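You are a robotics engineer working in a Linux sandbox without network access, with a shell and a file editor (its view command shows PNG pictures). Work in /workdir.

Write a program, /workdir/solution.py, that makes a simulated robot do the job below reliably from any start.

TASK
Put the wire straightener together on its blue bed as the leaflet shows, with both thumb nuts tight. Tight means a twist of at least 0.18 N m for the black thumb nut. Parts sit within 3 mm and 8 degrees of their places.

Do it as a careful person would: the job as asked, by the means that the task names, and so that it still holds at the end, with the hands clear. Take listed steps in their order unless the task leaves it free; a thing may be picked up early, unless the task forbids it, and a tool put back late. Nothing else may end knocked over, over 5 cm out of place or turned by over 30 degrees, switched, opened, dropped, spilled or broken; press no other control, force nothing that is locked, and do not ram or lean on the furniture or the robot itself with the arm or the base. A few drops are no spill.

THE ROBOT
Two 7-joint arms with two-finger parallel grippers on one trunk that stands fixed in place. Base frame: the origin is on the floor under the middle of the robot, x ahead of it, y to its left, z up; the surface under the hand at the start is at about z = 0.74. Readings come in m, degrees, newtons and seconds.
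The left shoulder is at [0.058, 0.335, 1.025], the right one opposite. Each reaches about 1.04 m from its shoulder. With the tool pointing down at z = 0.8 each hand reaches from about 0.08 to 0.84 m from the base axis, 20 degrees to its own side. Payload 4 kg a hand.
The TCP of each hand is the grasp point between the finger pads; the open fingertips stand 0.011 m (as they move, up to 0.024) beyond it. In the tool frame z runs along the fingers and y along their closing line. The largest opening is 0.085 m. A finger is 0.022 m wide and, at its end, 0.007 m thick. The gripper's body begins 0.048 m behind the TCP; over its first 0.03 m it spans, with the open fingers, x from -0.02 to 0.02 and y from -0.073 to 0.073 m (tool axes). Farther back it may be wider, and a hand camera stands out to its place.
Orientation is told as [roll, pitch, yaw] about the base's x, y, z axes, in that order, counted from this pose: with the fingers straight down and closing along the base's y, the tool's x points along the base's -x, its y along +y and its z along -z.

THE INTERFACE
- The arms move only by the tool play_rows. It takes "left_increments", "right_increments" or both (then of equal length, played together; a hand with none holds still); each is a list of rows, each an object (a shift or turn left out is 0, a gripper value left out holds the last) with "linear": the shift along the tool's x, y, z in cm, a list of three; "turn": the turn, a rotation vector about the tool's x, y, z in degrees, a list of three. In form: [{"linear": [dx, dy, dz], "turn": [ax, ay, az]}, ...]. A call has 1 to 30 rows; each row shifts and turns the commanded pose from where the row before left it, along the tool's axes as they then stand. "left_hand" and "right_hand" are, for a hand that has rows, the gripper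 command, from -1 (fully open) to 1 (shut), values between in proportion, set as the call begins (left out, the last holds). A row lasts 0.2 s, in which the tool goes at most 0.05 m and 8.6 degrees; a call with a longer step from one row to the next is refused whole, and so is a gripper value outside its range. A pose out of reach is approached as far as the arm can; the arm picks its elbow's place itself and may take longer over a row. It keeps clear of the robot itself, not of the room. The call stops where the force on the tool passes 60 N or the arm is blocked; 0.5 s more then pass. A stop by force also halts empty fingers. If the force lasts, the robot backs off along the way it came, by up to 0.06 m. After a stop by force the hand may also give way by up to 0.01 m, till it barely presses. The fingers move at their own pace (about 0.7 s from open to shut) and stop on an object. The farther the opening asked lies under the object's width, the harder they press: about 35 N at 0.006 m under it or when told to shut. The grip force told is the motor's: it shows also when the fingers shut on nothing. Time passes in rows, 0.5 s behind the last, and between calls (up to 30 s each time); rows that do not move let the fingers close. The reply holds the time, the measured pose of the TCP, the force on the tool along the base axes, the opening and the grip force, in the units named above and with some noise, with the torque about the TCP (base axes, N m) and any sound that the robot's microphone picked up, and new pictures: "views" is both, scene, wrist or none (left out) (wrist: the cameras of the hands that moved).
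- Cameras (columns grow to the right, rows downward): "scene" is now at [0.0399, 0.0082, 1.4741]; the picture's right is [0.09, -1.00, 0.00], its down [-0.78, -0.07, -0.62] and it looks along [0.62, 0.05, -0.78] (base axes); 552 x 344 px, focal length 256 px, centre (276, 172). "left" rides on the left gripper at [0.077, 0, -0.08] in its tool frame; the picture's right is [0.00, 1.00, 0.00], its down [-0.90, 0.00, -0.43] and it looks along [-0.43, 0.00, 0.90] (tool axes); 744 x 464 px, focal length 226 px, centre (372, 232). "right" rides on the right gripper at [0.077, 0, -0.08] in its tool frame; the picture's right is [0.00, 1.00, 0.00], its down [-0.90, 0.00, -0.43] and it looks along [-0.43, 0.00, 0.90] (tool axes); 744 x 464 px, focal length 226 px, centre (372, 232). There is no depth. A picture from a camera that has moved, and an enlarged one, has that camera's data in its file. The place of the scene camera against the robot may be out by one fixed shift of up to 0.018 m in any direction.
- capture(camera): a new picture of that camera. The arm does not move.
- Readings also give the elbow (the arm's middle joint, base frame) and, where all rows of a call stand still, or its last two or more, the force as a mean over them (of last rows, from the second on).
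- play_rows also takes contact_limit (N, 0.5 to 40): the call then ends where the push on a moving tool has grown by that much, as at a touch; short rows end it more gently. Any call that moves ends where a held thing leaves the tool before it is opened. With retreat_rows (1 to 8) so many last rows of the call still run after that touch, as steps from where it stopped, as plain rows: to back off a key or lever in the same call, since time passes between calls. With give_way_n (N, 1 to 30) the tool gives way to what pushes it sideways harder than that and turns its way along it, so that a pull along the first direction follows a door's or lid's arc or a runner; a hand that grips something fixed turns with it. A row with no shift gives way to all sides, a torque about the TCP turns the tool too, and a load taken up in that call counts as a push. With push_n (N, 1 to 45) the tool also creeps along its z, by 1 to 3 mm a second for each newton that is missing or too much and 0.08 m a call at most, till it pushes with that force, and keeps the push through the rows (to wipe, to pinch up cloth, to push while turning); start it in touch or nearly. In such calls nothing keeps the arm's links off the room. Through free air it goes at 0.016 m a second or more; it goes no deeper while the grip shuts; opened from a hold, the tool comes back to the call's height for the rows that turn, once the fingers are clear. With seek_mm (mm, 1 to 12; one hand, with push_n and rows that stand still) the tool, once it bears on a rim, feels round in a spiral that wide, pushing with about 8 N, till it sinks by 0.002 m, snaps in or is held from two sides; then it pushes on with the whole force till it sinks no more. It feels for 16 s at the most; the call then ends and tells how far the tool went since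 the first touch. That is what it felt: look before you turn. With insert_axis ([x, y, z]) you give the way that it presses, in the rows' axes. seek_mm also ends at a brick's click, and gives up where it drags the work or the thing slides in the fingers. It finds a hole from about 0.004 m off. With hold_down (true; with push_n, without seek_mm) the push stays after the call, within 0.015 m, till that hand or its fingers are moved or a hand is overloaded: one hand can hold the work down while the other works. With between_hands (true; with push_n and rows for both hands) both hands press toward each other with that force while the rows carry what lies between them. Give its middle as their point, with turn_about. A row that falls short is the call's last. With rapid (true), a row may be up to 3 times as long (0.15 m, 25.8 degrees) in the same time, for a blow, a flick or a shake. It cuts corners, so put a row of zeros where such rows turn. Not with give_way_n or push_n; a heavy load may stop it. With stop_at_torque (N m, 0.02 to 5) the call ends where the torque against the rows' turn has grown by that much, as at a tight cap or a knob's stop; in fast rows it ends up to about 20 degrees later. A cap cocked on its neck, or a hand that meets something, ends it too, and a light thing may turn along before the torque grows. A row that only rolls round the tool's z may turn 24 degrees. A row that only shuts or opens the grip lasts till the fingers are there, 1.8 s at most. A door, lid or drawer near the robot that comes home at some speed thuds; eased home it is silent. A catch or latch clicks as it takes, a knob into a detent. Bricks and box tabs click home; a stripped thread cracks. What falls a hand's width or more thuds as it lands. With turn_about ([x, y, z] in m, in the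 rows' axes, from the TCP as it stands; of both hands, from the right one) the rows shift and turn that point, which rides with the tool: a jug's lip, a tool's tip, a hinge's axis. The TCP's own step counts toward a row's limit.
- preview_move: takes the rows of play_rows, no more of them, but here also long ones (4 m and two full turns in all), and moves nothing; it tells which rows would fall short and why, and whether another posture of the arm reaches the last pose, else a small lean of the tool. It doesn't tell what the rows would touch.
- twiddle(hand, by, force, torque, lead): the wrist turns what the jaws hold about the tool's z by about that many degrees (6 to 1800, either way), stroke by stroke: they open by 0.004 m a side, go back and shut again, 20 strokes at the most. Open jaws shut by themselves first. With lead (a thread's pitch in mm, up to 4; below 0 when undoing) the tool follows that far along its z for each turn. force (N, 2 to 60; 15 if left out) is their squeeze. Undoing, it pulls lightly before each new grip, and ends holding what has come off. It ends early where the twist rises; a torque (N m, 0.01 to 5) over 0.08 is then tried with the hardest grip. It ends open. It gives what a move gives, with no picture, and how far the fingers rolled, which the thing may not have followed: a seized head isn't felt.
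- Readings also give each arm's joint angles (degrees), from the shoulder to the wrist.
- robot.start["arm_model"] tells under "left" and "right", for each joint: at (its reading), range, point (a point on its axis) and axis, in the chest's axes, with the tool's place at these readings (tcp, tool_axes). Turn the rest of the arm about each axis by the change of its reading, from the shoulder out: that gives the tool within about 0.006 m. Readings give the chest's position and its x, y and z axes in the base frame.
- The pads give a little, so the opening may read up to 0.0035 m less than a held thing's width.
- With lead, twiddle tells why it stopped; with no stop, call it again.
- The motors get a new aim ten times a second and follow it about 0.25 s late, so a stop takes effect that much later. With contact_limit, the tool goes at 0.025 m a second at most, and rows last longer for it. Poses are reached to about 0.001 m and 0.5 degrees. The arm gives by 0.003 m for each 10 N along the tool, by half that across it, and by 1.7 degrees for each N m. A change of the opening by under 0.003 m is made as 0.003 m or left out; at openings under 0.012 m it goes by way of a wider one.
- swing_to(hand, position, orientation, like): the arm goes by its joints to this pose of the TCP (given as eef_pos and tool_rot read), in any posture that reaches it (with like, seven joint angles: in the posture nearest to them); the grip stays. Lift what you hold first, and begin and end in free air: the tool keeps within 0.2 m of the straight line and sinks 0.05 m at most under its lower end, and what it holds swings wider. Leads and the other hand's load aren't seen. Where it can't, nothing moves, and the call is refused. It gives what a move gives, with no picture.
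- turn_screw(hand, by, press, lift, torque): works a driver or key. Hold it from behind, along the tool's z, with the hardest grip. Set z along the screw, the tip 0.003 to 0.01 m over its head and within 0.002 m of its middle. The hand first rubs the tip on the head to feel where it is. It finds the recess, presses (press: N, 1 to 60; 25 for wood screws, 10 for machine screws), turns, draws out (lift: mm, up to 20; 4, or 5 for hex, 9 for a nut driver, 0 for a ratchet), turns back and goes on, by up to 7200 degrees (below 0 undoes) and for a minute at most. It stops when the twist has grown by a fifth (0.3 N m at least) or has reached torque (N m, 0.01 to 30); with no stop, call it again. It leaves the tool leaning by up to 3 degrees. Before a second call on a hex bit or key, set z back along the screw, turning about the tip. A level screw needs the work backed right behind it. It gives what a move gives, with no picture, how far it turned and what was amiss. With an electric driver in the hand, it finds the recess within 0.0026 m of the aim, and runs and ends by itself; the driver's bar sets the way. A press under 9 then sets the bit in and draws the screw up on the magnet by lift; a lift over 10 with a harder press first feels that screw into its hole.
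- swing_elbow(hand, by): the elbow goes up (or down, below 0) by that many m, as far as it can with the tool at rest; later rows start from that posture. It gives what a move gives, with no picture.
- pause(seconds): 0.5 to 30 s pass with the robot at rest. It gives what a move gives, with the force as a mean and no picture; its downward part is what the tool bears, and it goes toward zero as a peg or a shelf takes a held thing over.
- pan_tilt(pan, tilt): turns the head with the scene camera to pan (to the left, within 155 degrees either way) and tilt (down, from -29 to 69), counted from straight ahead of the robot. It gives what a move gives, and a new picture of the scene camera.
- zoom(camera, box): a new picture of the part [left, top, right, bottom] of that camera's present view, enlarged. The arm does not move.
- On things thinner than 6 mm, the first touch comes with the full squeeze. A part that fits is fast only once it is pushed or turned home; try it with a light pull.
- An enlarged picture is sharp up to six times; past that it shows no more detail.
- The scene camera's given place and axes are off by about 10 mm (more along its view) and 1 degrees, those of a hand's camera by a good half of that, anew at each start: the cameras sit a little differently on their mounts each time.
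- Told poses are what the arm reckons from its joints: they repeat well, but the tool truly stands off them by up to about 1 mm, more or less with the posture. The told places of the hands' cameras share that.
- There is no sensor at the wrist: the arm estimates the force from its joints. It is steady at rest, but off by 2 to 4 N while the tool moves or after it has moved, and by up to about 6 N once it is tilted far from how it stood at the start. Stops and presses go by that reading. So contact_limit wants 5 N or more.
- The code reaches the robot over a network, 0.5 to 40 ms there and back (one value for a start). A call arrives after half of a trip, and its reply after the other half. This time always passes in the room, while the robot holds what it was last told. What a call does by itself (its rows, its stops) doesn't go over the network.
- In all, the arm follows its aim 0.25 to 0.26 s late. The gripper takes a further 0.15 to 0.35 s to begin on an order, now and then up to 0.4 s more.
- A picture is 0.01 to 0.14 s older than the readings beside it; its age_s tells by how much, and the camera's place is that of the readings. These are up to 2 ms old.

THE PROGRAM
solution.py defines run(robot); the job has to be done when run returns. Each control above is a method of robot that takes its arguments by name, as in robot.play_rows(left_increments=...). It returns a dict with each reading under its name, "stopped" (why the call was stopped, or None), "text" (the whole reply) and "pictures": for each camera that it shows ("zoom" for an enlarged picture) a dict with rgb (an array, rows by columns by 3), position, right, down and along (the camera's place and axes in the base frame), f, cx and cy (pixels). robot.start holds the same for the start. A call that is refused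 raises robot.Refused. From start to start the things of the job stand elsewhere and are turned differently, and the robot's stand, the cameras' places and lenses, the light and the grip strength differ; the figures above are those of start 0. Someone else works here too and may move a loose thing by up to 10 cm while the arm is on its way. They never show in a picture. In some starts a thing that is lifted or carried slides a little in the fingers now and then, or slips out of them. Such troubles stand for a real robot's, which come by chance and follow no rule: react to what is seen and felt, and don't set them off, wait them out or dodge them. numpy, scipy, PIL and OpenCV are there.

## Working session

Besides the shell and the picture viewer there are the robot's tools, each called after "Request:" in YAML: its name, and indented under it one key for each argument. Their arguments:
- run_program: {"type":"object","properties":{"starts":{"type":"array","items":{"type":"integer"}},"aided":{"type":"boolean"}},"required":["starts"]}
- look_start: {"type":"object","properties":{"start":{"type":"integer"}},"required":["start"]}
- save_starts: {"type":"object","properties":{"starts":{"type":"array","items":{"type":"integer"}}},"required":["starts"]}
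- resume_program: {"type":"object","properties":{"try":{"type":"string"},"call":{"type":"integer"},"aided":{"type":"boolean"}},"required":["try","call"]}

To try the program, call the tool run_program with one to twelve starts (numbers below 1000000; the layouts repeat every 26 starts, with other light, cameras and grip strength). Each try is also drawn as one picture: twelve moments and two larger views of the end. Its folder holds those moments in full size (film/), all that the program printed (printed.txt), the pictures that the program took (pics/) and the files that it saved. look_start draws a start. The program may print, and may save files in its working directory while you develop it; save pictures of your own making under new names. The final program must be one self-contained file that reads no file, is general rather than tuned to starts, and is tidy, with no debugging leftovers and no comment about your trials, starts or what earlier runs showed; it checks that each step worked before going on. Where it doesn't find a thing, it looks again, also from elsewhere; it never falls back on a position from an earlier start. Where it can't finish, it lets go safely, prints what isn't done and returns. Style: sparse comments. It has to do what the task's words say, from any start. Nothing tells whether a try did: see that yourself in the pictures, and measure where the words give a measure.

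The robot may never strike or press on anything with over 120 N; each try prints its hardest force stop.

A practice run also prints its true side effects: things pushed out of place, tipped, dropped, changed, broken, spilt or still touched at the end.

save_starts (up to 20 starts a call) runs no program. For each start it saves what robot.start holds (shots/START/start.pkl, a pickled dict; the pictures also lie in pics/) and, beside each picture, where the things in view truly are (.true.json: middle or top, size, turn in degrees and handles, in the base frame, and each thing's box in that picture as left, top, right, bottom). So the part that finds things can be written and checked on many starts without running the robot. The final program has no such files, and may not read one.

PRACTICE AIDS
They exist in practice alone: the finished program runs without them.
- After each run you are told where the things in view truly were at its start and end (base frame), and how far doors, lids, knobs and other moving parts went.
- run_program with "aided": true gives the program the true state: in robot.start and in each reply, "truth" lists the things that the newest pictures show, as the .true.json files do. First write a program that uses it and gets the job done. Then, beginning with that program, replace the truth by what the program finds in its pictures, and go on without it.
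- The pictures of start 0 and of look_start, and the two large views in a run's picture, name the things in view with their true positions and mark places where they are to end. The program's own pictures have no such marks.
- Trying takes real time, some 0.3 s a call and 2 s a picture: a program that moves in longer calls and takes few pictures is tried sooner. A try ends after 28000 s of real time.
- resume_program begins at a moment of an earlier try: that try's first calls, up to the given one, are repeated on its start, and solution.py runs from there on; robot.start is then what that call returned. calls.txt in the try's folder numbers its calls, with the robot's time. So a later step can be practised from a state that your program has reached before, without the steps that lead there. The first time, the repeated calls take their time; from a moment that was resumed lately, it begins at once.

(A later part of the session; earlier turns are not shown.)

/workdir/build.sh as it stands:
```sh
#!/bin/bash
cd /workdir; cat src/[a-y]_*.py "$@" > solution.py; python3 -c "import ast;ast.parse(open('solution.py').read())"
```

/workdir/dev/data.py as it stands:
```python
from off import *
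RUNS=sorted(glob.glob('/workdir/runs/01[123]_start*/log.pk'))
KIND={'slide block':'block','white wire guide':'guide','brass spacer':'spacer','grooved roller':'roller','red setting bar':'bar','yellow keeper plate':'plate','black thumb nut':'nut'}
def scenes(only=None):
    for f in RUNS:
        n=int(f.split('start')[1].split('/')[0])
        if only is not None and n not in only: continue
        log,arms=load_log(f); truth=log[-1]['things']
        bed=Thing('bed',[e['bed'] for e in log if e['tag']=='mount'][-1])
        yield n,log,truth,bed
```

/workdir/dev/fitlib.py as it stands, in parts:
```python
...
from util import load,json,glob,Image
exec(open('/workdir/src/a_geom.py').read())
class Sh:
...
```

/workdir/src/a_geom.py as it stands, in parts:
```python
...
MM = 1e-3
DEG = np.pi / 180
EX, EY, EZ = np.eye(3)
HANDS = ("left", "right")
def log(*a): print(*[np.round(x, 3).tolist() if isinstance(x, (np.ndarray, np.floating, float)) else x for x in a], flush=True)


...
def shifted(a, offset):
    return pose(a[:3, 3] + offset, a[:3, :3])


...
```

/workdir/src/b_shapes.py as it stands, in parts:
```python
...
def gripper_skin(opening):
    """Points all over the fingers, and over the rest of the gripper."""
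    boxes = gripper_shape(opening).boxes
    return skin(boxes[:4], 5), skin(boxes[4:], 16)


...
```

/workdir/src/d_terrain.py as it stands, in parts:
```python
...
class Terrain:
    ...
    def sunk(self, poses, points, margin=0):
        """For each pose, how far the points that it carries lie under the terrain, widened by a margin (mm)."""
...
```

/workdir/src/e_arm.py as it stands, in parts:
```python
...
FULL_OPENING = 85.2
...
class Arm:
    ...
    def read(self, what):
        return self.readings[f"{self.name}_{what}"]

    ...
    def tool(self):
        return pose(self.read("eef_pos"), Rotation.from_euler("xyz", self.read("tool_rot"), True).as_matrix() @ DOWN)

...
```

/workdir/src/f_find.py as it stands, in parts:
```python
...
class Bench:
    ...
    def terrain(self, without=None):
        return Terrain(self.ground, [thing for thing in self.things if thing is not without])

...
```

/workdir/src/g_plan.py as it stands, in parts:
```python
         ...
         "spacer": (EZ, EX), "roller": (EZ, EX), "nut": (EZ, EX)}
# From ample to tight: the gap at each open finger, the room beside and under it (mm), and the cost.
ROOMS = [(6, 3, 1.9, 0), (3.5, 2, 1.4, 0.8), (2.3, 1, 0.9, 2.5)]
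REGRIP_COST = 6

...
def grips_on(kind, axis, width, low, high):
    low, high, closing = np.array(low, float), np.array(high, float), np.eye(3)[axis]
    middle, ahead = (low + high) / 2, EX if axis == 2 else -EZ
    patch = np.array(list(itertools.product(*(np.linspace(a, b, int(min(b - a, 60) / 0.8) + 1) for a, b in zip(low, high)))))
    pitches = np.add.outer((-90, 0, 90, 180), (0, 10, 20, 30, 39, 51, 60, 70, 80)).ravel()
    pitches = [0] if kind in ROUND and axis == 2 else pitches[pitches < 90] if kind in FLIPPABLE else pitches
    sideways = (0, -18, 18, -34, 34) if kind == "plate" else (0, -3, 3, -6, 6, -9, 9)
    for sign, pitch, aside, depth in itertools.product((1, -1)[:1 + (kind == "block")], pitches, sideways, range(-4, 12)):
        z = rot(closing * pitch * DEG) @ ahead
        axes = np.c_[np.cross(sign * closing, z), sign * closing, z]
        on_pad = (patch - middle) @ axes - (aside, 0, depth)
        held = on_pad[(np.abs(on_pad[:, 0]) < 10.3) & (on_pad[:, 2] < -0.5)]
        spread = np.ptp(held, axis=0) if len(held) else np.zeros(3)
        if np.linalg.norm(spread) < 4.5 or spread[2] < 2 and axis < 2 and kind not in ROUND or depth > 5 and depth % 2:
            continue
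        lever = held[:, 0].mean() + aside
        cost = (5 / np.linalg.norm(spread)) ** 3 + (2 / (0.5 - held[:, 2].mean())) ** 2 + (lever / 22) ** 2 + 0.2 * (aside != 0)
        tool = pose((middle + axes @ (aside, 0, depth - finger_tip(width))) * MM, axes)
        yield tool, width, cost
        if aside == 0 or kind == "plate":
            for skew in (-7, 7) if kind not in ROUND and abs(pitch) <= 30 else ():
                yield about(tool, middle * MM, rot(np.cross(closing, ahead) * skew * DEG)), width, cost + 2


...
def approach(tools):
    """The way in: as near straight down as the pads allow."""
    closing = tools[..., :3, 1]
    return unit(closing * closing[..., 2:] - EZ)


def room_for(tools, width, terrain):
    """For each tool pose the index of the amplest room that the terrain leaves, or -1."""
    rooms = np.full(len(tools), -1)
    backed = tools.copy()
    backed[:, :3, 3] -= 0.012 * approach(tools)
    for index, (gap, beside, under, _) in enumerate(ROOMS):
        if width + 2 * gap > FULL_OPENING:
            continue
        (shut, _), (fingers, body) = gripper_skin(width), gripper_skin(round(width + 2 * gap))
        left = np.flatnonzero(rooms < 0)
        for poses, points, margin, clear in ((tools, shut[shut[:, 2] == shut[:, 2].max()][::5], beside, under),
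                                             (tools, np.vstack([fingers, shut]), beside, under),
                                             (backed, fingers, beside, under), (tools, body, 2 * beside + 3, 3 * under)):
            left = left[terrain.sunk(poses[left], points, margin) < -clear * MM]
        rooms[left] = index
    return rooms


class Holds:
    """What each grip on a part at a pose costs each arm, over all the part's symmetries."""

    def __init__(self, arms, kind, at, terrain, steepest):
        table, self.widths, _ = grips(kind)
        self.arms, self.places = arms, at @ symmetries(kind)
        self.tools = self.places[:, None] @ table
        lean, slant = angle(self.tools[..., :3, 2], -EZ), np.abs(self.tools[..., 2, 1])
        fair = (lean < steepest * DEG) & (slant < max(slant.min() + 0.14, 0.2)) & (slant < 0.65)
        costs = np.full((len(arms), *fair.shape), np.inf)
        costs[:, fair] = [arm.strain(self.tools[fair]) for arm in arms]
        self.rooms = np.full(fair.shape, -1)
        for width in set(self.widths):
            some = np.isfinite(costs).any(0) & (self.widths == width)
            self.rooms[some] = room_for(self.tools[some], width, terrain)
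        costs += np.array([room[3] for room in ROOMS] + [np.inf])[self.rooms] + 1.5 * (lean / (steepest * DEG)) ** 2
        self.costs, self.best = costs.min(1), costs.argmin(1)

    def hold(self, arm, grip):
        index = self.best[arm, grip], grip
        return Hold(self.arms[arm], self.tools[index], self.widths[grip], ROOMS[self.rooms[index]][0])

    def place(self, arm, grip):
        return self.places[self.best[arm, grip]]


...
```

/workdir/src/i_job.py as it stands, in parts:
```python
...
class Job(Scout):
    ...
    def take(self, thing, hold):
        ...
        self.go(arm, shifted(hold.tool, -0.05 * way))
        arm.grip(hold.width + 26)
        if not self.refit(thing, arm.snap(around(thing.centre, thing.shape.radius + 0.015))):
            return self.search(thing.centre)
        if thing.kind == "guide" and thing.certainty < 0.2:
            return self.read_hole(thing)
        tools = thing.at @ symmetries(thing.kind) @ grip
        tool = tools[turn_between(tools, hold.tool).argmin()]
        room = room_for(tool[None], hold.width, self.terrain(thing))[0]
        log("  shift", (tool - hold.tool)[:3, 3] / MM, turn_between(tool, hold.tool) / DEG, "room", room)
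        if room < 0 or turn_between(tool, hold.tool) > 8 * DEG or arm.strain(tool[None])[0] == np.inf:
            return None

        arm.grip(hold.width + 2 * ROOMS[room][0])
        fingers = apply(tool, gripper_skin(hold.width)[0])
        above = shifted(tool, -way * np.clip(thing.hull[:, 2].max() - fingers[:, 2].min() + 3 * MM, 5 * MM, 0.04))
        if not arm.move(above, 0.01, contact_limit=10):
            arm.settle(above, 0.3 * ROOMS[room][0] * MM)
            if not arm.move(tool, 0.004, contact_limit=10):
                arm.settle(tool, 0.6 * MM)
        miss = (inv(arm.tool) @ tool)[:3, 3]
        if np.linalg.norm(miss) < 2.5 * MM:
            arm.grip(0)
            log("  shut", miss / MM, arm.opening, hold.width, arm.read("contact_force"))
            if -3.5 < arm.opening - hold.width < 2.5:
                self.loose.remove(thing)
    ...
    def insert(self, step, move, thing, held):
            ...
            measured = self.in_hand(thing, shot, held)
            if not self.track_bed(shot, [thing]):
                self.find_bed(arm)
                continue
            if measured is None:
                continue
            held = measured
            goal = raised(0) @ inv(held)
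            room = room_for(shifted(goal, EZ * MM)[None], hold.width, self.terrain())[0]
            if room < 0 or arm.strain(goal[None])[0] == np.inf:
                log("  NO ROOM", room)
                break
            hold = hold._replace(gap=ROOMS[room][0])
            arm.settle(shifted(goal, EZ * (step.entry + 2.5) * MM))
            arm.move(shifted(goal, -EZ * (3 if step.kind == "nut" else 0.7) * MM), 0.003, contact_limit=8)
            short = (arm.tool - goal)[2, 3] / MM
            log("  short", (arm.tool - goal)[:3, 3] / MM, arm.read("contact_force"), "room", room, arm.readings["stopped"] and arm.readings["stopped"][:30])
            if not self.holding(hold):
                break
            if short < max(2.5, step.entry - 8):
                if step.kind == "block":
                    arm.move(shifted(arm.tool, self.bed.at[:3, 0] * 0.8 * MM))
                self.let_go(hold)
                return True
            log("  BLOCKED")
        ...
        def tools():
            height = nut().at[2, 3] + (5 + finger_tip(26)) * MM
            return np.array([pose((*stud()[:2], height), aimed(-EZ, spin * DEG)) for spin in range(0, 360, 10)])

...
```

```bash
cd /workdir && python3 - <<'E'
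p='/workdir/src/g_plan.py'; s=open(p).read()
s=s.replace('''# From ample to tight: the gap at each open finger, the room beside and under it (mm), and the cost.
ROOMS = [(6, 3, 1.9, 0), (3.5, 2, 1.4, 0.8), (2.3, 1, 0.9, 2.5)]
''','''# From ample to tight: the gap at each open finger and the room beside it (mm), and the cost.
ROOMS = [(6, 3, 0), (3.5, 2, 0.8), (2.3, 1, 2.5)]
''')
i=s.index('def room_for'); j=s.index('class Holds')
s=s[:i]+'''def room_for(tools, width, terrain, under=0.9):
    """For each tool pose the widest gap to which the terrain lets the fingers open (mm), and how cramped they are."""
    gaps, costs = np.zeros(len(tools)), np.full(len(tools), np.inf)
    backed = tools.copy()
    backed[:, :3, 3] -= 0.012 * approach(tools)
    shut = gripper_skin(width)[0]
    for gap, beside, cost in ROOMS:
        fingers, body = gripper_skin(round(width + 2 * gap))
        left = np.flatnonzero((gaps == 0) & (width + 2 * gap < FULL_OPENING))
        clear = np.full(len(tools), np.inf)
        for poses, points, margin, extra in ((tools, shut[shut[:, 2] == shut[:, 2].max()][::5], beside, 0),
                                             (tools, np.vstack([fingers, shut]), beside, 0),
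                                             (backed, fingers, beside, 0), (tools, body, 2 * beside + 3, 4)):
            clear[left] = np.minimum(clear[left], -terrain.sunk(poses[left], points, margin) / MM - extra)
            left = left[clear[left] > under]
        gaps[left], costs[left] = gap, cost + np.maximum(2.2 - clear[left], 0) ** 2
    return gaps, costs


'''+s[j:]
s=s.replace('''        self.rooms = np.full(fair.shape, -1)
''','''        self.gaps = np.zeros(fair.shape)
''')
s=s.replace('''            self.rooms[some] = room_for(self.tools[some], width, terrain)
        costs += np.array([room[3] for room in ROOMS] + [np.inf])[self.rooms] + 1.5 * (lean / (steepest * DEG)) ** 2
''','''            self.gaps[some], cramped = room_for(self.tools[some], width, terrain)
            costs[:, some] += cramped
        costs += 1.5 * (lean / (steepest * DEG)) ** 2 + 0.2 * np.minimum(lean / (10 * DEG), 1)
''')
s=s.replace("ROOMS[self.rooms[index]][0])","self.gaps[index])")
s=s.replace("int(min(b - a, 60) / 0.8) + 1","int(min((b - a) / 0.4, 40)) + 1")
s=s.replace("(0, -3, 3, -6, 6, -9, 9)","(0, -3.7, 3.7, -6, 6, -9, 9)")
open(p,'w').write(s)
p='/workdir/src/i_job.py'; s=open(p).read()
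s=s.replace('''        room = room_for(tool[None], hold.width, self.terrain(thing))[0]
''','''        (gap,), _ = room_for(tool[None], hold.width, self.terrain(thing), 0.5)
''').replace('"room", room)\n        if room < 0 or turn','"gap", gap)\n        if not gap or turn')
s=s.replace("ROOMS[room][0] * MM","gap * MM").replace("2 * ROOMS[room][0]","2 * gap")
s=s.replace('''            room = room_for(shifted(goal, EZ * MM)[None], hold.width, self.terrain())[0]
            if room < 0 or''','''            (gap,), _ = room_for(goal[None], hold.width, self.terrain(), -0.5)
            if not gap or''').replace('"  NO ROOM", room','"  NO ROOM", gap').replace("gap=ROOMS[room][0]","gap=gap").replace('"room", room,','"gap", gap,')
open(p,'w').write(s)
E
cd dev; (python3 e8.py 0 2 3 4 > /tmp/o1.txt 2>&1 &  python3 e8.py 5 6 10 11 > /tmp/o2.txt 2>&1; wait); cat /tmp/o1.txt /tmp/o2.txt
```

```text
start 0 [0.606 0.01 ]
   nut [ 0.81 -0.33] 179.0  | r c20.1 39>51 g6.0,6.0 | r c9.2 39>51 g6.0,6.0 | l c0.2 0>0 g6.0,6.0 18.5
start 2 [0.605 0.059]
   guide [ 0.42 -0.17] 90.0  | r c8.9 51>39 g6.0,6.0 | l c0.0 0>0 g6.0,6.0 17.3
start 3 [0.655 0.061]
   bar [0.77 0.09] 0.0  | r c2.1 30>30 g6.0,6.0 0.5
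   roller [0.83 0.34] 90.0  | l c16.2 20>20 g6.0,6.0 | l c9.1 39>51 g6.0,6.0 | l c0.2 0>0 g6.0,6.0 9.0
   roller [0.8  0.46] 0.0  | l c2.0 10>10 g6.0,3.5 1.0
start 4 [0.604 0.01 ]
   bar [ 0.76 -0.1 ] 0.0  | r c6.2 20>20 g2.3,2.3 0.8
start 11 [0.656 0.111]
   block [0.48 0.06] 48.0  | r c2.4 48>0 g6.0,6.0 11.3
   roller [0.83 0.47] 131.0  | l c12.4 17>60 g6.0,6.0 | l c1.0 0>0 g6.0,3.5 8.3
   plate [ 0.75 -0.18] 0.0  | r c1.6 10>10 g6.0,6.0 2.1
start 10 [0.704 0.06 ]
   spacer [0.68 0.22] 0.0  | l c1.7 10>10 g6.0,6.0 0.7
   spacer [0.79 0.29] 0.0  | l c1.7 10>10 g6.0,6.0 0.8
   spacer [0.84 0.45] 0.0  | l c3.1 20>20 g6.0,3.5 0.7
   roller [0.84 0.1 ] 0.0  | l c1.8 20>20 g6.0,6.0 1.8
   guide [0.52 0.02] 89.0  | r c8.4 39>51 g6.0,6.0 | l c0.0 0>0 g6.0,6.0 17.0
   plate [ 0.8  -0.23] 0.0  | r c4.4 12>12 g6.0,6.0 0.2
   nut [ 0.7  -0.43] 179.0  | r c16.7 51>39 g3.5,6.0 | r c4.9 60>30 g3.5,6.0 6.9
   nut [ 0.7  -0.26] 0.0  | r c1.6 20>20 g6.0,6.0 1.8
start 5 [0.605 0.11 ]
   roller [0.78 0.51] 90.0  | l c16.0 10>10 g6.0,6.0 | r c9.1 39>51 g6.0,6.0 | l c0.2 0>0 g6.0,6.0 12.4
   guide [ 0.42 -0.11] 89.0  | r c14.3 0>0 g6.0,6.0 | l c8.2 39>51 g6.0,6.0 | l c0.0 0>0 g6.0,6.0 32.3
start 6 [ 0.604 -0.039]
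   guide [ 0.41 -0.1 ] 89.0  | l c8.7 39>51 g6.0,6.0 | l c0.1 0>0 g6.0,6.0 14.1
   nut [ 0.78 -0.3 ] 53.0  | r c16.2 27>10 g6.0,6.0 | l c9.0 39>51 g6.0,6.0 | l c0.2 0>0 g6.0,6.0 15.3
```

```bash
cd /workdir && python3 - <<'E'
p='/workdir/src/a_geom.py'; s=open(p).read()
s=s.replace("for x in a], flush=True)","for x in a], file=open('log.txt', 'a'))").replace("np.round(x, 3).tolist()","np.round(np.asarray(x, float), 2).tolist()")
open(p,'w').write(s)
E
./build.sh
```

```text
(no output)
```

Request:
run_program:
  starts: [1,7]
  aided: true

```text
start 1: the program ran to its end; ended at 699 s after 239 calls; force stops 0; side effects: none; picture: runs/013_start1/film.png
truly, at the start (base frame, m): slide block middle [0.611, 0.094, 0.771], turned -63.0 degrees; white wire guide middle [0.558, -0.101, 0.773], turned -145.0 degrees; slide block middle [0.629, 0.325, 0.771], turned -90.0 degrees; white wire guide middle [0.63, -0.286, 0.773], turned 39.0 degrees; brass spacer middle [0.858, -0.019, 0.763], turned 91.0 degrees; brass spacer middle [0.732, 0.452, 0.763], turned 44.0 degrees; brass spacer middle [0.772, 0.453, 0.763], turned 9.0 degrees; grooved roller middle [0.799, 0.223, 0.765], turned -9.0 degrees; grooved roller middle [0.679, 0.232, 0.765], turned 15.0 degrees; grooved roller middle [0.714, 0.311, 0.765], turned -72.0 degrees; grooved roller middle [0.741, 0.38, 0.765], turned 122.0 degrees; grooved roller middle [0.66, 0.465, 0.765], turned 175.0 degrees; red setting bar middle [0.7, -0.13, 0.771], turned -90.0 degrees; yellow keeper plate middle [0.8, -0.23, 0.773], turned -90.0 degrees; black thumb nut middle [0.735, -0.232, 0.766], turned -65.0 degrees; black thumb nut middle [0.672, -0.273, 0.766], turned 129.0 degrees
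truly, at the end (base frame, m): slide block middle [0.682, 0.035, 0.788], turned -89.0 degrees; white wire guide middle [0.558, -0.101, 0.773], turned -145.0 degrees; slide block middle [0.682, 0.085, 0.788], turned -90.0 degrees; white wire guide middle [0.63, -0.286, 0.773], turned 39.0 degrees; brass spacer middle [0.568, -0.068, 0.765], turned -7.0 degrees; brass spacer middle [0.732, 0.452, 0.763], turned 44.0 degrees; brass spacer middle [0.772, 0.453, 0.763], turned 9.0 degrees; grooved roller middle [0.799, 0.223, 0.765], turned -9.0 degrees; grooved roller middle [0.679, 0.232, 0.765], turned 15.0 degrees; grooved roller middle [0.714, 0.311, 0.765], turned -72.0 degrees; grooved roller middle [0.741, 0.38, 0.765], turned 122.0 degrees; grooved roller middle [0.66, 0.465, 0.765], turned 175.0 degrees; red setting bar middle [0.66, 0.06, 0.788], turned -90.0 degrees; yellow keeper plate middle [0.8, -0.23, 0.773], turned -90.0 degrees; black thumb nut middle [0.735, -0.232, 0.766], turned -65.0 degrees; black thumb nut middle [0.672, -0.273, 0.766], turned 129.0 degrees
Not done: a spacer could not be fitted

start 7: the program ran to its end; ended at 1762 s after 966 calls; force stops 0; side effects: none; picture: runs/013_start7/film.png
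truly, at the start (base frame, m): slide block middle [0.593, 0.141, 0.771], turned -31.0 degrees; white wire guide middle [0.567, -0.057, 0.773], turned 165.0 degrees; slide block middle [0.579, 0.225, 0.771], turned -90.0 degrees; white wire guide middle [0.521, -0.243, 0.773], turned 74.0 degrees; brass spacer middle [0.779, 0.056, 0.763], turned -161.0 degrees; brass spacer middle [0.62, 0.345, 0.763], turned -26.0 degrees; brass spacer middle [0.814, 0.34, 0.763], turned 40.0 degrees; grooved roller middle [0.763, -0.12, 0.765], turned -51.0 degrees; grooved roller middle [0.668, 0.369, 0.765], turned -66.0 degrees; grooved roller middle [0.668, 0.305, 0.765], turned -84.0 degrees; grooved roller middle [0.803, 0.293, 0.765], turned 129.0 degrees; grooved roller middle [0.766, 0.368, 0.765], turned 134.0 degrees; red setting bar middle [0.735, -0.21, 0.771], turned -5.0 degrees; yellow keeper plate middle [0.75, -0.33, 0.773], turned -90.0 degrees; black thumb nut middle [0.678, -0.375, 0.766], turned 37.0 degrees; black thumb nut middle [0.662, -0.449, 0.766], turned 44.0 degrees
truly, at the end (base frame, m): slide block middle [0.632, -0.064, 0.788], turned -90.0 degrees; white wire guide middle [0.567, -0.057, 0.773], turned 165.0 degrees; slide block middle [0.632, -0.015, 0.788], turned -90.0 degrees; white wire guide middle [0.521, -0.243, 0.773], turned 74.0 degrees; brass spacer middle [0.672, 0.011, 0.78], turned -31.0 degrees; brass spacer middle [0.672, -0.039, 0.78], turned -159.0 degrees; grooved roller middle [0.672, -0.09, 0.792], turned -91.0 degrees; grooved roller middle [0.672, 0.01, 0.792], turned -15.0 degrees; grooved roller middle [0.639, -0.064, 0.792], turned 91.0 degrees; grooved roller middle [0.672, -0.039, 0.792], turned -109.0 degrees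; grooved roller middle [0.424, -0.001, 0.747], turned 147.0 degrees; red setting bar middle [0.609, -0.04, 0.788], turned -90.0 degrees; yellow keeper plate middle [0.75, -0.33, 0.773], turned -90.0 degrees; black thumb nut middle [0.678, -0.375, 0.766], turned 37.0 degrees; black thumb nut middle [0.662, -0.449, 0.766], turned 44.0 degrees; green cloth middle [0.643, -0.662, 0.759], its own corners [[0.741, -0.742, 0.741], [0.651, -0.603, 0.744], [0.685, -0.571, 0.758], [0.511, -0.764, 0.741]], 31% lying open
Not done: a roller could not be fitted
```

```bash
cd /workdir; head -120 runs/013_start1/log.txt | cut -c1-170
```

```text
cal right 6 [705.91, 60.79, 775.23]
cal left 6 [704.7, 59.7, 775.12]
  spot [556.0, -109.0, 765.0] guide 0.7 0.37
  spot [702.0, -137.0, 765.0] bar 0.88 0.0
  spot [609.0, 93.0, 765.0] block 0.74 0.66
  spot [678.0, 229.0, 765.0] roller 0.6 0.0
  spot [627.0, 324.0, 765.0] block 0.74 0.63
  spot [798.0, 222.0, 765.0] roller 0.67 0.0
  spot [714.0, 310.0, 765.0] roller 0.65 0.0
  spot [659.0, 465.0, 765.0] roller 0.63 0.0
  spot [741.0, 380.0, 765.0] roller 0.67 0.0
  spot [731.0, 450.0, 765.0] spacer 0.7 0.0
  spot [770.0, 451.0, 765.0] spacer 0.69 0.0
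  spot [630.0, -293.0, 765.0] guide 0.67 0.35
  spot [672.0, -275.0, 765.0] nut 0.72 0.34
  spot [736.0, -234.0, 765.0] nut 0.73 0.39
  spot [514.0, -218.0, 747.0] None 0.0 None
  spot [410.0, -219.0, 747.0] roller 0.05 0.0
  spot [386.0, -165.0, 747.0] None 0.0 None
  spot [361.0, -126.0, 747.0] None 0.0 None
  spot [697.0, 692.0, 747.0] roller 0.28 0.0
  spot [647.0, 733.0, 747.0] block 0.33 0.03
  spot [768.0, -163.0, 765.0] plate 0.66 0.0
  spot [767.0, -185.0, 765.0] None 0.0 None
  spot [804.0, -294.0, 765.0] plate 0.38 0.0
  spot [694.0, -447.0, 747.0] block 0.28 -0.0
  spot [840.0, -205.0, 765.0] None 0.0 None
  spot [840.0, -248.0, 765.0] plate 0.57 0.0
  spot [768.0, -249.0, 765.0] roller 0.04 0.0
  spot [746.0, -493.0, 747.0] block 0.15 -0.0
  spot [613.0, -455.0, 747.0] block 0.16 -0.0
  spot [857.0, -18.0, 765.0] spacer 0.74 0.0
  spot [539.0, -45.0, 747.0] block 0.05 -0.01
  spot [540.0, -54.0, 747.0] block 0.03 0.0
survey 185.5 {'plate': -1}
block (-22.7, -25, 0) t 185.5 at [609.0, 93.0, 770.0] left cost 0.82 True lean 0.0 0.0
refit block 0.83 1.39
  shift [-0.31, 0.47, -0.03] 0.05 gap 6.0
  shut [-0.28, -0.39, 0.21] 20.1 20 [0.8, 0.4, 1.4]
  in hand 0.84 [1.02, -0.6, -0.38] [0.1, 0.79, 0.45]
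  bed 0.89 [0.18, -0.18, -0.05] [-0.03, -0.11, 0.1]
  short [0.42, 0.07, 4.49] [-1.8, 1.3, 0.5] gap 6.0 stopped in row 3 (left hand): 
  BLOCKED
  in hand 0.88 [0.27, 0.0, -0.34] [0.11, -0.05, -0.12]
  bed 0.89 [-0.35, 0.32, 0.19] [-0.02, -0.09, 0.1]
  short [-0.64, 0.52, -0.06] [0.0, 2.1, 1.9] gap 6.0 None
  bed 0.91 [0.18, -0.09, -0.49] [-0.02, -0.02, 0.09]
  seated 0.87 [0.33, -0.28, 0.09] [-0.32, -0.81, 0.58]
block (-22.7, 25, 0) t 231.4 at [628.0, 324.0, 770.0] left cost 0.82 True lean 0.0 0.0
refit block 0.77 1.13
  shift [0.49, 0.63, 0.01] 0.29 gap 6.0
  shut [0.16, 0.02, -0.04] 20.1 20 [0.9, 1.3, 0.2]
  in hand 0.86 [0.05, -0.59, -0.36] [0.19, 1.08, 0.15]
  bed 0.86 [0.11, -0.0, 0.68] [-0.1, -0.09, 0.09]
  short [-0.05, -0.84, 4.41] [-1.8, 0.9, 5.2] gap 6.0 None
  BLOCKED
  go left None [0.15, 0.76, -4.29] [30.4, 64.1, 28.6, 45.3, -26.7, 76.4, -9.9]
  in hand 0.86 [0.31, 0.03, -0.51] [-0.34, -0.17, 0.46]
  bed 0.87 [-0.14, 0.01, -0.35] [-0.08, -0.09, 0.1]
  short [0.76, 0.34, 0.66] [0.2, 1.8, -1.7] gap 6.0 None
  bed 0.89 [-0.18, -0.12, 0.03] [-0.07, -0.01, 0.08]
  seated 0.87 [0.58, -0.45, 0.26] [-0.13, -0.91, 0.24]
bar (-45.4, 0, 0) t 258.0 at [699.0, -132.0, 770.0] right cost 0.64 True lean 9.0 9.0
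refit bar 0.8 0.0
  shift [1.0, 1.83, 0.0] 0.13 gap 6.0
  shut [-0.43, 0.04, 0.03] 6.8 7 [-2.9, -1.1, 1.4]
  in hand 0.82 [-0.69, 1.0, -0.87] [-0.34, 0.89, 0.17]
  bed 0.79 [1.58, 1.0, -0.18] [-0.02, 0.08, 0.01]
  short [0.15, -0.31, 0.89] [-2.6, -1.8, 2.4] gap 6.0 None
  bed 0.81 [-0.28, 0.04, 0.09] [0.01, 0.11, -0.04]
  seated 0.72 [0.33, 0.53, 0.03] [0.47, -0.23, 0.33]
spacer (17, -50, 0) t 285.2 at [859.0, -19.0, 762.0] right cost 3.94 True lean 30.0 29.0
refit spacer 0.76 0.0
  shift [-0.28, -0.13, 0.02] 0.01 gap 6.0
  shut [0.55, -0.2, -0.02] 14.9 16 [-1.0, -1.8, 0.1]
  go right None [-152.9, -77.66, -0.93] [31.4, 77.7, 5.0, 14.0, 3.0, 117.1, -163.7]
  SLID? 0.0 0.03
  in hand 0.03 [0.0, 0.0, 0.0] [0.0, 0.0, 0.0]
  bed 0.0 [0.25, -5.41, 0.0] [0.01, 0.11, -0.04]
  go right None [-151.37, -78.19, -1.01] [31.5, 78.5, 8.5, 12.1, -0.3, 118.1, -162.9]
  SLID? 0.0 0.03
  in hand 0.03 [0.0, 0.0, 0.0] [0.0, 0.0, 0.0]
  bed 0.0 [0.23, -5.43, 0.0] [0.21, -0.17, 0.1]
  go right None [-150.53, -76.43, 0.09] [31.8, 78.1, 7.9, 12.7, 0.8, 117.5, -162.6]
  SLID? 0.0 0.03
  in hand 0.03 [0.0, 0.0, 0.0] [0.0, 0.0, 0.0]
  bed 0.0 [0.31, -5.43, 0.0] [0.17, -0.27, 0.13]
  go right None [-150.28, -78.06, -0.64] [31.7, 78.6, 9.3, 11.8, -0.5, 118.2, -162.3]
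  SLID? 0.0 0.03
  in hand 0.03 [0.0, 0.0, 0.0] [0.0, 0.0, 0.0]
  bed 0.0 [0.31, -5.4, 0.0] [0.14, -0.27, 0.1]
  go right None [-150.78, -76.88, -1.21] [31.6, 78.9, 7.7, 11.3, 0.9, 118.5, -162.7]
  SLID? 0.0 0.03
  in hand 0.03 [0.0, 0.0, 0.0] [0.0, 0.0, 0.0]
  bed 0.0 [0.31, -5.41, 0.0] [0.12, -0.19, 0.1]
  go right stopped in row 18 (right hand): the held thing left the tool; the commanded pose is now the measured one [-9.9, -16.61, -117.29] [24.6, 58.8, -12.9, 37.9, 10.9
  LOST
  spot [568.0, -68.0, 765.0] spacer 0.74 0.0
spacer (17, -50, 0) t 412.1 at [568.0, -68.0, 765.0] left cost inf True lean 0.0 91.0
  study [568.0, -67.0, 765.0] spacer 0.75 spacer 0.74 90.01
spacer (17, -50, 0) t 431.1 at [568.0, -68.0, 765.0] left cost inf True lean 0.0 91.0
  study [569.0, -68.0, 765.0] spacer 0.69 spacer 0.69 90.01
spacer (17, -50, 0) t 453.4 at [568.0, -68.0, 765.0] left cost inf True lean 0.0 91.0
  study [568.0, -68.0, 765.0] spacer 0.69 spacer 0.69 90.0
spacer (17, -50, 0) t 474.6 at [568.0, -68.0, 765.0] left cost inf True lean 0.0 91.0
  study [569.0, -67.0, 765.0] spacer 0.74 spacer 0.76 90.0
spacer (17, -50, 0) t 496.0 at [569.0, -67.0, 765.0] left cost inf True lean 0.0 91.0
  study [569.0, -69.0, 765.0] spacer 0.59 spacer 0.65 90.57
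spacer (17, -50, 0) t 516.8 at [569.0, -68.0, 766.0] left cost inf True lean 0.0 91.0
  study [569.0, -67.0, 765.0] spacer 0.76 spacer 0.75 90.01
spacer (17, -50, 0) t 538.2 at [568.0, -68.0, 765.0] left cost inf True lean 0.0 91.0
  study [569.0, -68.0, 765.0] spacer 0.75 spacer 0.74 90.0
spacer (17, -50, 0) t 559.9 at [569.0, -68.0, 765.0] left cost inf True lean 0.0 91.0
  study [569.0, -68.0, 765.0] spacer 0.67 spacer 0.73 90.0
spacer (17, -50, 0) t 581.2 at [568.0, -67.0, 765.0] left cost inf True lean 0.0 91.0
  study [569.0, -68.0, 765.0] spacer 0.73 spacer 0.74 90.0
spacer (17, -50, 0) t 602.6 at [569.0, -68.0, 765.0] left cost inf True lean 0.0 91.0
  study [569.0, -68.0, 765.0] spacer 0.66 spacer 0.71 89.99
spacer (17, -50, 0) t 623.3 at [568.0, -67.0, 765.0] left cost inf True lean 0.0 91.0
  study [568.0, -68.0, 765.0] spacer 0.75 spacer 0.73 90.0
```

```bash
cd /workdir && wc -l runs/013_start7/log.txt; grep -v "  spot" runs/013_start7/log.txt | cut -c1-150 | sed -n 1,135p
```

```text
543 runs/013_start7/log.txt
cal right 6 [654.89, -40.36, 775.98]
cal left 6 [656.26, -39.42, 774.54]
  study [752.0, -225.0, 765.0] nut 0.13 nut 0.17 99.68
  study [752.0, -225.0, 765.0] nut 0.08 nut 0.09 118.79
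  go right None [-0.88, -1.58, 3.7] [21.3, 48.3, -63.5, 55.3, 30.1, 93.6, 110.3]
  go right None [-3.22, -1.2, -2.12] [-9.5, 47.2, 14.5, 38.4, -3.0, 86.3, -101.7]
survey 241.6 {}
block (-22.7, -25, 0) t 241.6 at [593.0, 142.0, 769.0] left cost 0.89 True lean 0.0 0.0
refit block 0.77 1.31
  shift [-0.28, -1.02, -0.04] 0.25 gap 6.0
  shut [-0.18, 0.26, 0.38] 20.0 20 [1.7, -1.2, 1.7]
  in hand 0.85 [0.09, 0.44, -0.46] [0.03, 0.61, -0.65]
  bed 0.86 [-0.7, -0.19, 0.43] [-0.02, -0.26, 0.13]
  short [-0.25, -0.4, 3.89] [-1.0, 0.7, 3.1] gap 6.0 stopped in row 3 (left hand): 
  BLOCKED
  in hand 0.84 [0.14, -0.02, -0.29] [0.2, -0.25, -0.32]
  bed 0.87 [-0.14, 0.03, -0.61] [0.03, -0.25, 0.1]
  short [-0.19, -0.56, 4.7] [0.0, -0.3, 2.2] gap 6.0 stopped in row 3 (left hand): 
  BLOCKED
  in hand 0.83 [-0.17, 0.05, 0.2] [-0.58, 0.0, 0.67]
  bed 0.87 [0.31, -0.24, 0.56] [0.0, -0.31, 0.1]
  short [-0.93, -0.49, -0.25] [-2.0, 1.6, 2.0] gap 6.0 None
  bed 0.84 [-0.58, 0.63, -2.11] [0.07, -0.12, 0.14]
  seated 0.89 [0.23, -0.35, -0.06] [-0.05, -0.39, -0.41]
block (-22.7, 25, 0) t 295.7 at [579.0, 226.0, 770.0] left cost 0.85 True lean 0.0 0.0
refit block 0.79 1.2
  shift [-0.22, -0.66, -0.01] 0.54 gap 6.0
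  shut [0.09, 0.38, 0.4] 20.0 20 [-0.8, -0.1, 1.2]
  in hand 0.82 [-1.15, 0.33, -0.65] [-0.05, 0.62, 0.11]
  bed 0.85 [0.37, -0.63, 2.27] [-0.03, -0.3, 0.1]
  short [-0.36, -0.17, -0.43] [0.4, -1.2, 1.7] gap 6.0 None
  bed 0.85 [0.35, 0.23, -1.35] [-0.01, -0.23, 0.11]
  seated 0.9 [0.22, -0.28, -0.14] [-0.09, -0.54, -0.14]
bar (-45.4, 0, 0) t 315.9 at [735.0, -210.0, 769.0] right cost 0.81 True lean 0.0 0.0
refit bar 0.7 0.0
  shift [-2.16, -0.61, 0.02] 0.18 gap 6.0
  shut [-0.99, 0.24, 0.7] 7.0 7 [-0.9, 1.0, 2.5]
  in hand 0.7 [1.28, -0.27, -0.75] [0.29, 0.54, 0.28]
  bed 0.74 [-0.97, 0.12, 3.04] [0.08, -0.19, 0.21]
  short [0.26, -0.03, -0.6] [2.2, 1.1, -0.9] gap 6.0 None
  bed 0.79 [-0.83, -0.62, -0.64] [-0.09, -0.06, 0.07]
  seated 0.71 [0.16, -0.27, 0.03] [-0.52, -0.21, 0.24]
spacer (17, -50, 0) t 349.1 at [780.0, 57.0, 762.0] left cost 2.31 True lean 20.0 20.0
refit spacer 0.67 0.0
  shift [-0.99, -0.85, 0.0] 0.01 gap 6.0
  shut [0.1, 0.03, 0.49] 15.5 16 [-1.2, 0.3, 1.3]
  go left None [-91.75, 62.41, 0.06] [38.5, 79.8, 12.5, 4.2, -3.9, 114.5, -155.1]
  SLID? 0.0 0.03
  in hand 0.03 [0.0, 0.0, 0.0] [0.0, 0.0, 0.0]
  bed 0.0 [-5.68, 1.6, 0.0] [-0.09, -0.06, 0.07]
  go left None [-89.39, 61.48, -0.76] [38.4, 78.4, 4.7, 7.9, 4.0, 111.3, -155.6]
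  SLID? 0.0 0.03
  in hand 0.03 [0.0, 0.0, 0.0] [0.0, 0.0, 0.0]
  bed 0.0 [-5.72, 1.64, 0.0] [0.06, -0.74, 0.17]
  go left None [-89.9, 60.56, -0.63] [38.1, 80.8, -0.7, 2.4, 9.3, 114.6, -155.9]
  SLID? 0.0 0.03
  in hand 0.03 [0.0, 0.0, 0.0] [0.0, 0.0, 0.0]
  bed 0.0 [-5.73, 1.59, 0.0] [0.02, -0.77, 0.2]
  go left None [-90.16, 61.16, -1.31] [37.8, 79.9, -5.0, 4.9, 13.2, 113.1, -156.5]
  SLID? 0.0 0.03
  in hand 0.03 [0.0, 0.0, 0.0] [0.0, 0.0, 0.0]
  bed 0.0 [-5.73, 1.58, 0.0] [0.06, -0.71, 0.26]
  go left None [-91.02, 61.18, -0.86] [38.1, 81.7, -11.6, 1.1, 20.2, 115.4, -156.0]
  SLID? 0.0 0.03
  in hand 0.03 [0.0, 0.0, 0.0] [0.0, 0.0, 0.0]
  bed 0.0 [-5.72, 1.58, 0.0] [0.13, -0.77, 0.24]
  SLID? 0.8 0.83
  in hand 0.83 [-1.76, 0.38, 3.64] [0.04, 7.0, 0.01]
  down [0.1, 0.66, -0.03] None
refit spacer 0.68 0.0
spacer (17, -50, 0) t 484.2 at [433.0, -1.0, 744.0] right cost 0.97 True lean 0.0 0.0
refit spacer 0.74 0.0
  shift [0.39, -0.11, 0.03] 0.63 gap 6.0
  shut [-0.46, -0.4, -0.46] 15.9 16 [-0.8, -0.1, -1.0]
  in hand 0.9 [0.33, -0.01, -1.72] [-0.04, -1.1, -0.0]
  bed 0.89 [-1.36, -0.52, 0.9] [-0.02, -0.47, 0.08]
  short [-0.12, 0.04, -0.43] [0.2, 0.7, 3.3] gap 6.0 None
  bed 0.86 [-0.6, -0.56, -1.58] [-0.06, -0.39, -0.0]
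  seated 0.88 [-0.07, -0.12, -0.09] [-0.0, 0.98, -0.01]
spacer (17, 0, 0) t 515.6 at [814.0, 341.0, 762.0] left cost 1.85 True lean 10.0 10.0
refit spacer 0.79 0.0
  shift [-0.13, -0.84, 0.01] 0.01 gap 6.0
  shut [0.57, -0.07, 0.16] 15.9 16 [-0.9, -0.9, 2.1]
  go left None [-26.92, 16.57, 1.07] [28.9, 81.1, -42.9, 1.2, 37.7, 106.2, 149.1]
  in hand 0.88 [-1.05, 0.43, -0.86] [-1.29, -0.48, -0.24]
  bed 0.66 [2.12, 1.32, 0.29] [-0.03, -0.38, 0.08]
  NO ROOM 3.5
  in hand 0.85 [-0.56, -0.05, 0.65] [0.37, 0.54, 0.06]
  down [-0.18, -0.04, 0.56] None
refit spacer 0.81 0.0
spacer (17, 0, 0) t 548.0 at [432.0, 0.0, 744.0] right cost 0.71 True lean 0.0 0.0
refit spacer 0.8 0.0
  shift [-2.17, 0.1, 0.02] 0.27 gap 6.0
  shut [-0.44, 0.1, 0.15] 15.5 16 [-1.0, 0.7, 0.5]
  go right None [-23.63, 4.73, -1.02] [50.2, 79.4, 94.2, 52.2, -84.0, 99.1, -175.1]
  in hand 0.86 [0.88, -0.04, -1.74] [-0.49, -0.88, -0.0]
  bed 0.85 [-0.91, -0.81, 1.26] [-0.03, -0.05, 0.04]
  short [-23.57, 4.56, 30.57] [0.2, -0.3, -0.9] gap 3.5 None
  BLOCKED
  in hand 0.87 [0.45, 0.01, -0.62] [-0.29, -0.12, -0.0]
  bed 0.81 [-0.16, 0.56, 0.03] [0.02, -0.01, -0.01]
  short [0.28, -0.62, -0.22] [-2.0, 0.5, 2.0] gap 6.0 None
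  bed 0.85 [0.23, -0.44, -0.03] [-0.01, 0.02, 0.05]
  seated 0.83 [-0.01, 0.23, -0.03] [-0.27, -0.79, 0.0]
spacer (17, 50, 0) t 593.7 at [620.0, 346.0, 762.0] left cost 0.81 True lean 0.0 0.0
refit spacer 0.78 0.0
  shift [-0.48, -0.38, 0.01] 0.01 gap 6.0
  shut [0.09, -0.34, 0.1] 15.9 16 [0.3, 0.2, 1.4]
  in hand 0.84 [-0.32, 0.38, 0.58] [-0.13, -0.41, 0.0]
  bed 0.82 [0.29, 0.61, -2.5] [-0.04, -0.06, 0.09]
  NO ROOM 0.0
  in hand 0.84 [0.35, 0.07, -0.57] [-0.26, -0.08, -0.0]
  down [0.24, -0.45, 0.15] None
refit spacer 0.74 0.0
spacer (17, 50, 0) t 621.8 at [432.0, -1.0, 744.0] left cost 0.83 True lean 0.0 0.0
refit spacer 0.72 0.0
  shift [-0.43, -0.11, 0.02] 0.08 gap 6.0
  shut [0.09, 0.06, -0.14] 15.5 16 [0.1, 0.6, 2.2]
  in hand 0.86 [-0.15, 0.34, 0.97] [-0.55, -0.42, -0.0]
  bed 0.8 [0.6, -0.05, 0.47] [0.04, -0.14, 0.07]
  NO ROOM 3.5
  in hand 0.85 [0.08, 0.02, -0.17] [0.04, 0.33, -0.0]
  down [0.76, 0.24, -0.14] None
refit spacer 0.73 0.0
spacer (17, 50, 0) t 650.9 at [433.0, -1.0, 744.0] left cost 0.84 True lean 0.0 0.0
refit spacer 0.78 0.0
  shift [0.32, 0.26, 0.02] 0.04 gap 6.0
  shut [0.27, -0.65, -0.55] 14.8 16 [-0.4, -0.1, 2.1]
  in hand 0.86 [0.56, 0.47, 0.79] [-0.4, -1.5, -0.0]
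  bed 0.8 [-0.37, 0.19, -0.2] [-0.17, -0.13, 0.08]
  NO ROOM 0.0
  go left stopped in row 15 (left hand): the held thing left the tool; the commanded pose is now the measured one [-0.1, -1.74, -0.61] [13.4, 54.4, -4
spacer (17, 50, 0) t 675.7 at [433.0, -2.0, 744.0] left cost 1.11 True lean 0.0 0.0
refit spacer 0.78 0.0
  shift [-0.31, -0.11, 0.02] 0.03 gap 6.0
```

```bash
cd /workdir && grep -v "  spot" runs/013_start7/log.txt | sed -n '135,$p' | grep -v "in hand\|  bed\|  shift\|refit\|  down" | cut -c1-150 | head -70; sed -n 3,45p runs/013_start7/log.txt | tr '\n' ';' | tr -s ' ' | cut -c1-1800; ls runs/013_start1/pics | sed -n 1,48p | grep -v json | tr '\n' ' '; grep -n "zoom\|capture" runs/013_start1/calls.txt | sed -n 14,50p | cut -c1-60 | tr '\n' ';'
```

```text
  shut [0.07, 0.1, -0.08] 14.8 16 [-0.1, -0.3, 1.1]
  short [-0.44, -0.12, 24.46] [-1.0, -0.7, 1.4] gap 6.0 stopped in row 4 (left hand): 
  BLOCKED
  short [-0.1, 0.15, 24.26] [0.0, -0.1, 1.3] gap 3.5 stopped in row 4 (left hand): 
  BLOCKED
  short [-0.56, 0.16, 24.74] [-0.4, 0.3, 0.7] gap 3.5 stopped in row 4 (left hand): 
  BLOCKED
  short [-0.26, 0.05, 25.4] [-1.6, 0.6, 0.7] gap 6.0 stopped in row 4 (left hand): 
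  BLOCKED
  short [0.77, -0.27, 26.59] [-1.1, 0.8, 2.0] gap 6.0 stopped in row 5 (left hand): 
  BLOCKED
spacer (17, 50, 0) t 724.4 at [432.0, -1.0, 744.0] left cost 1.0 True lean 0.0 0.0
  shut [0.12, 0.28, -0.46] 15.9 16 [-0.4, -0.8, -0.9]
  NO ROOM 0.0
spacer (17, 50, 0) t 751.9 at [433.0, 0.0, 744.0] left cost 0.84 True lean 0.0 0.0
  shut [0.22, -0.24, 0.26] 15.9 16 [-0.2, 0.0, 2.0]
  NO ROOM 3.5
spacer (17, 50, 0) t 775.0 at [432.0, 0.0, 744.0] left cost 0.87 True lean 0.0 0.0
  shut [0.2, 0.14, -0.22] 15.9 16 [1.3, -0.1, 1.8]
  NO ROOM 3.5
spacer (17, 50, 0) t 796.6 at [432.0, 0.0, 744.0] left cost 0.86 True lean 0.0 0.0
  shut [0.04, 0.4, 0.38] 15.9 16 [0.0, 0.2, 1.6]
  NO ROOM 3.5
spacer (17, 50, 0) t 820.5 at [432.0, -1.0, 744.0] left cost 0.94 True lean 0.0 0.0
  shut [0.33, 0.25, 0.37] 15.5 16 [-1.5, 0.2, 1.6]
  NO ROOM 3.5
spacer (17, 50, 0) t 844.4 at [432.0, -1.0, 744.0] right cost 0.84 True lean 0.0 0.0
  shut [0.27, 0.33, 0.03] 14.8 16 [-0.9, 1.1, 0.0]
  NO ROOM 0.0
  go right stopped in row 12 (right hand): the held thing left the tool; the commanded pose is now the measured one [94.33, 10.45, 41.36] [66.3, 64.8,
spacer (17, 50, 0) t 875.6 at [551.0, 1.0, 762.0] left cost 0.81 True lean 0.0 0.0
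  shut [-0.28, 0.05, 0.09] 15.9 16 [-1.4, -1.0, 0.3]
  short [-0.44, 0.1, -0.26] [-0.6, -0.2, 0.9] gap 2.3 None
  seated 0.75 [0.11, 0.27, -0.1] [-0.85, -0.19, -0.01]
roller (17, -50, 10) t 906.5 at [764.0, -119.0, 764.0] right cost 0.9 True lean 10.0 9.0
  shut [0.19, 0.63, -0.16] 31.1 32 [-1.8, -1.0, -0.3]
  short [0.47, 0.39, 0.97] [-1.9, 1.9, 2.6] gap 6.0 None
  seated 0.72 [0.14, -0.44, -0.06] [0.25, 0.23, 0.0]
roller (17, 0, 10) t 941.6 at [668.0, 306.0, 764.0] left cost 0.7 True lean 0.0 0.0
  shut [-0.33, -0.04, 0.1] 31.4 32 [0.6, -0.6, 1.8]
  go left stopped in row 7 (left hand): the held thing left the tool; the commanded pose is now the measured one [4.43, 274.52, -16.32] [5.4, 54.0, -8
  LOST
roller (17, 0, 10) t 965.9 at [803.0, 294.0, 764.0] left cost 0.9 True lean 10.0 9.0
  shut [-0.47, 0.22, 0.22] 31.4 32 [-1.3, -0.3, 0.9]
  go left None [-30.63, 18.8, -2.46] [34.2, 79.6, 32.6, 2.7, -27.3, 106.4, -151.8]
  NO ROOM 3.5
roller (17, 0, 10) t 999.2 at [656.0, 260.0, 764.0] left cost 0.86 True lean 0.0 0.0
  shut [-0.11, 0.36, -0.15] 31.1 32 [-0.3, -0.4, 0.1]
  go left stopped in row 4 (left hand): the held thing left the tool; the commanded pose is now the measured one [-21.1, 278.56, -14.45] [9.6, 51.8, 0
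  LOST
roller (17, 0, 10) t 1024.2 at [657.0, 262.0, 764.0] left cost 0.85 True lean 0.0 0.0
  shut [0.03, -0.3, 0.32] 31.8 32 [-0.2, -1.2, 0.1]
  NO ROOM 2.3
roller (17, 0, 10) t 1054.5 at [424.0, 0.0, 746.0] right cost 0.23 True lean 0.0 0.0
  shut [0.19, 0.0, 0.27] 31.4 32 [-1.6, -0.3, 0.3]
  SLID? 0.84 0.87
  NO ROOM 3.5
roller (17, 0, 10) t 1087.7 at [422.0, 1.0, 746.0] right cost 0.24 True lean 0.0 0.0
  shut [-0.35, 0.3, 0.06] 31.8 32 [-0.1, 1.4, 1.2]
  go right None [-18.68, 3.24, -0.27] [49.0, 79.4, 94.0, 51.1, -84.8, 99.5, -175.0]
  SLID? 0.85 0.88
  short [-21.42, 3.42, 19.51] [-2.1, 0.8, 0.3] gap 2.3 None
  BLOCKED
  short [0.03, -0.22, 0.27] [-1.8, -1.2, 1.4] gap 2.3 None
  seated 0.77 [0.08, 0.44, 0.16] [-0.02, -0.62, 0.0]
roller (17, 50, 10) t 1134.1 at [668.0, 370.0, 764.0] left cost 0.2 True lean 0.0 0.0
  shut [-0.01, 0.3, 0.32] 31.8 32 [1.0, -0.6, 1.5]
  short [0.49, -0.05, 14.16] [-0.2, -0.6, 2.2] gap 6.0 stopped in row 5 (left hand): 
  BLOCKED
  short [-0.82, 0.45, 13.07] [-1.9, -0.8, -0.2] gap 6.0 stopped in row 5 (left hand): 
 spot [522.0, -250.0, 765.0] guide 0.63 0.55; spot [569.0, -59.0, 765.0] guide 0.54 0.17; spot [593.0, 141.0, 765.0] block 0.75 0.68; spot [578.0, 227.0, 765.0] block 0.7 0.61; spot [765.0, -119.0, 765.0] roller 0.64 0.0; spot [779.0, 57.0, 765.0] spacer 0.66 0.0; spot [620.0, 346.0, 765.0] spacer 0.62 0.0; spot [670.0, 307.0, 765.0] roller 0.64 0.0; spot [669.0, 372.0, 765.0] roller 0.62 0.0; spot [680.0, -376.0, 765.0] nut 0.7 0.38; spot [754.0, -324.0, 765.0] plate 0.88 0.0; spot [739.0, -210.0, 765.0] bar 0.82 0.0; study [752.0, -225.0, 765.0] nut 0.13 nut 0.17 99.68; study [752.0, -225.0, 765.0] nut 0.08 nut 0.09 118.79; spot [604.0, -507.0, 747.0] None 0.0 None; go right None [-0.88, -1.58, 3.7] [21.3, 48.3, -63.5, 55.3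, 30.1, 93.6, 110.3]; go right None [-3.22, -1.2, -2.12] [-9.5, 47.2, 14.5, 38.4, -3.0, 86.3, -101.7]; spot [663.0, -446.0, 765.0] nut 0.66 0.73; spot [646.0, -550.0, 747.0] None 0.0 None; spot [693.0, -594.0, 747.0] block 0.23 -0.0; spot [565.0, -555.0, 747.0] None 0.0 None; spot [522.0, -702.0, 747.0] guide 0.1 -0.0; spot [841.0, -268.0, 747.0] None 0.0 None; spot [490.0, 199.0, 747.0] None 0.0 None; spot [490.0, 183.0, 747.0] None 0.0 None; spot [803.0, 293.0, 765.0] roller 0.58 0.0; spot [767.0, 368.0, 765.0] roller 0.63 0.0; spot [823.0, 338.0, 747.0] spacer 0.66 0.0; spot [757.0, 592.0, 747.0] None 0.0 None; spot [688.0, 625.0, 747.0] nut 0.19 0.08;survey 241.6 {};block (-22.7, -25, 0) t 241.6 at [593.0, 142.0, 769.0] left cost 0.89 True lean 0.0 0.0;refit block 0.77 1.31; shift [-0.28, -1.02, -0.04] 0.25 gap 6.0; shut [-0.18, 0.26, 0.38] 20.0 20 [1.7, -1.2, 1.7]; in hand 0.85 [0.09, 0.44, -0.46] [0.03, 0.61, -0.65]; bed 0.86 [-0.7, -0.19, 0.43] [-0.02, -0.26, 0.13]; short [-0.25, -0.4, 3.89] [-1.0, 0.7, 3.1] gap 6.0 stopped in row 3 (left han
000_left.png 000_right.png 000_scene.png 004_right.png 007_zoom.png 010_zoom.png 013_zoom.png 016_zoom.png 019_zoom.png 022_zoom.png 026_zoom.png 029_zoom.png 033_zoom.png 037_zoom.png 040_zoom.png 043_zoom.png 046_left.png 047_zoom.png 048_zoom.png 049_zoom.png 051_zoom.png 052_zoom.png 053_zoom.png 056_left.png 32:32 101.2 s capture;33:33 101.8 s zoom;34:34 105.6 s zoom;35:35 106.9 s zoom;36:36 109.0 s zoom;37:37 111.2 s zoom;38:38 114.2 s zoom;40:40 118.5 s capture;41:41 119.1 s zoom;42:42 120.8 s zoom;43:43 122.4 s zoom;44:44 125.7 s zoom;46:46 131.1 s capture;47:47 132.2 s zoom;48:48 134.3 s zoom;49:49 136.2 s zoom;51:51 141.2 s capture;52:52 141.3 s zoom;53:53 141.5 s zoom;54:54 142.8 s zoom;56:56 145.2 s capture;58:58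 147.8 s capture;61:61 157.4 s capture;62:62 157.6 s zoom;66:66 171.8 s capture;67:67 172.1 s zoom;68:68 173.4 s zoom;69:69 173.6 s zoom;70:70 175.2 s zoom;71:71 176.6 s zoom;72:72 176.8 s zoom;73:73 178.1 s zoom;74:74 180.0 s zoom;75:75 181.8 s zoom;77:77 185.5 s capture;78:78 185.7 s zoom;79:79 188.5 s zoom;
```

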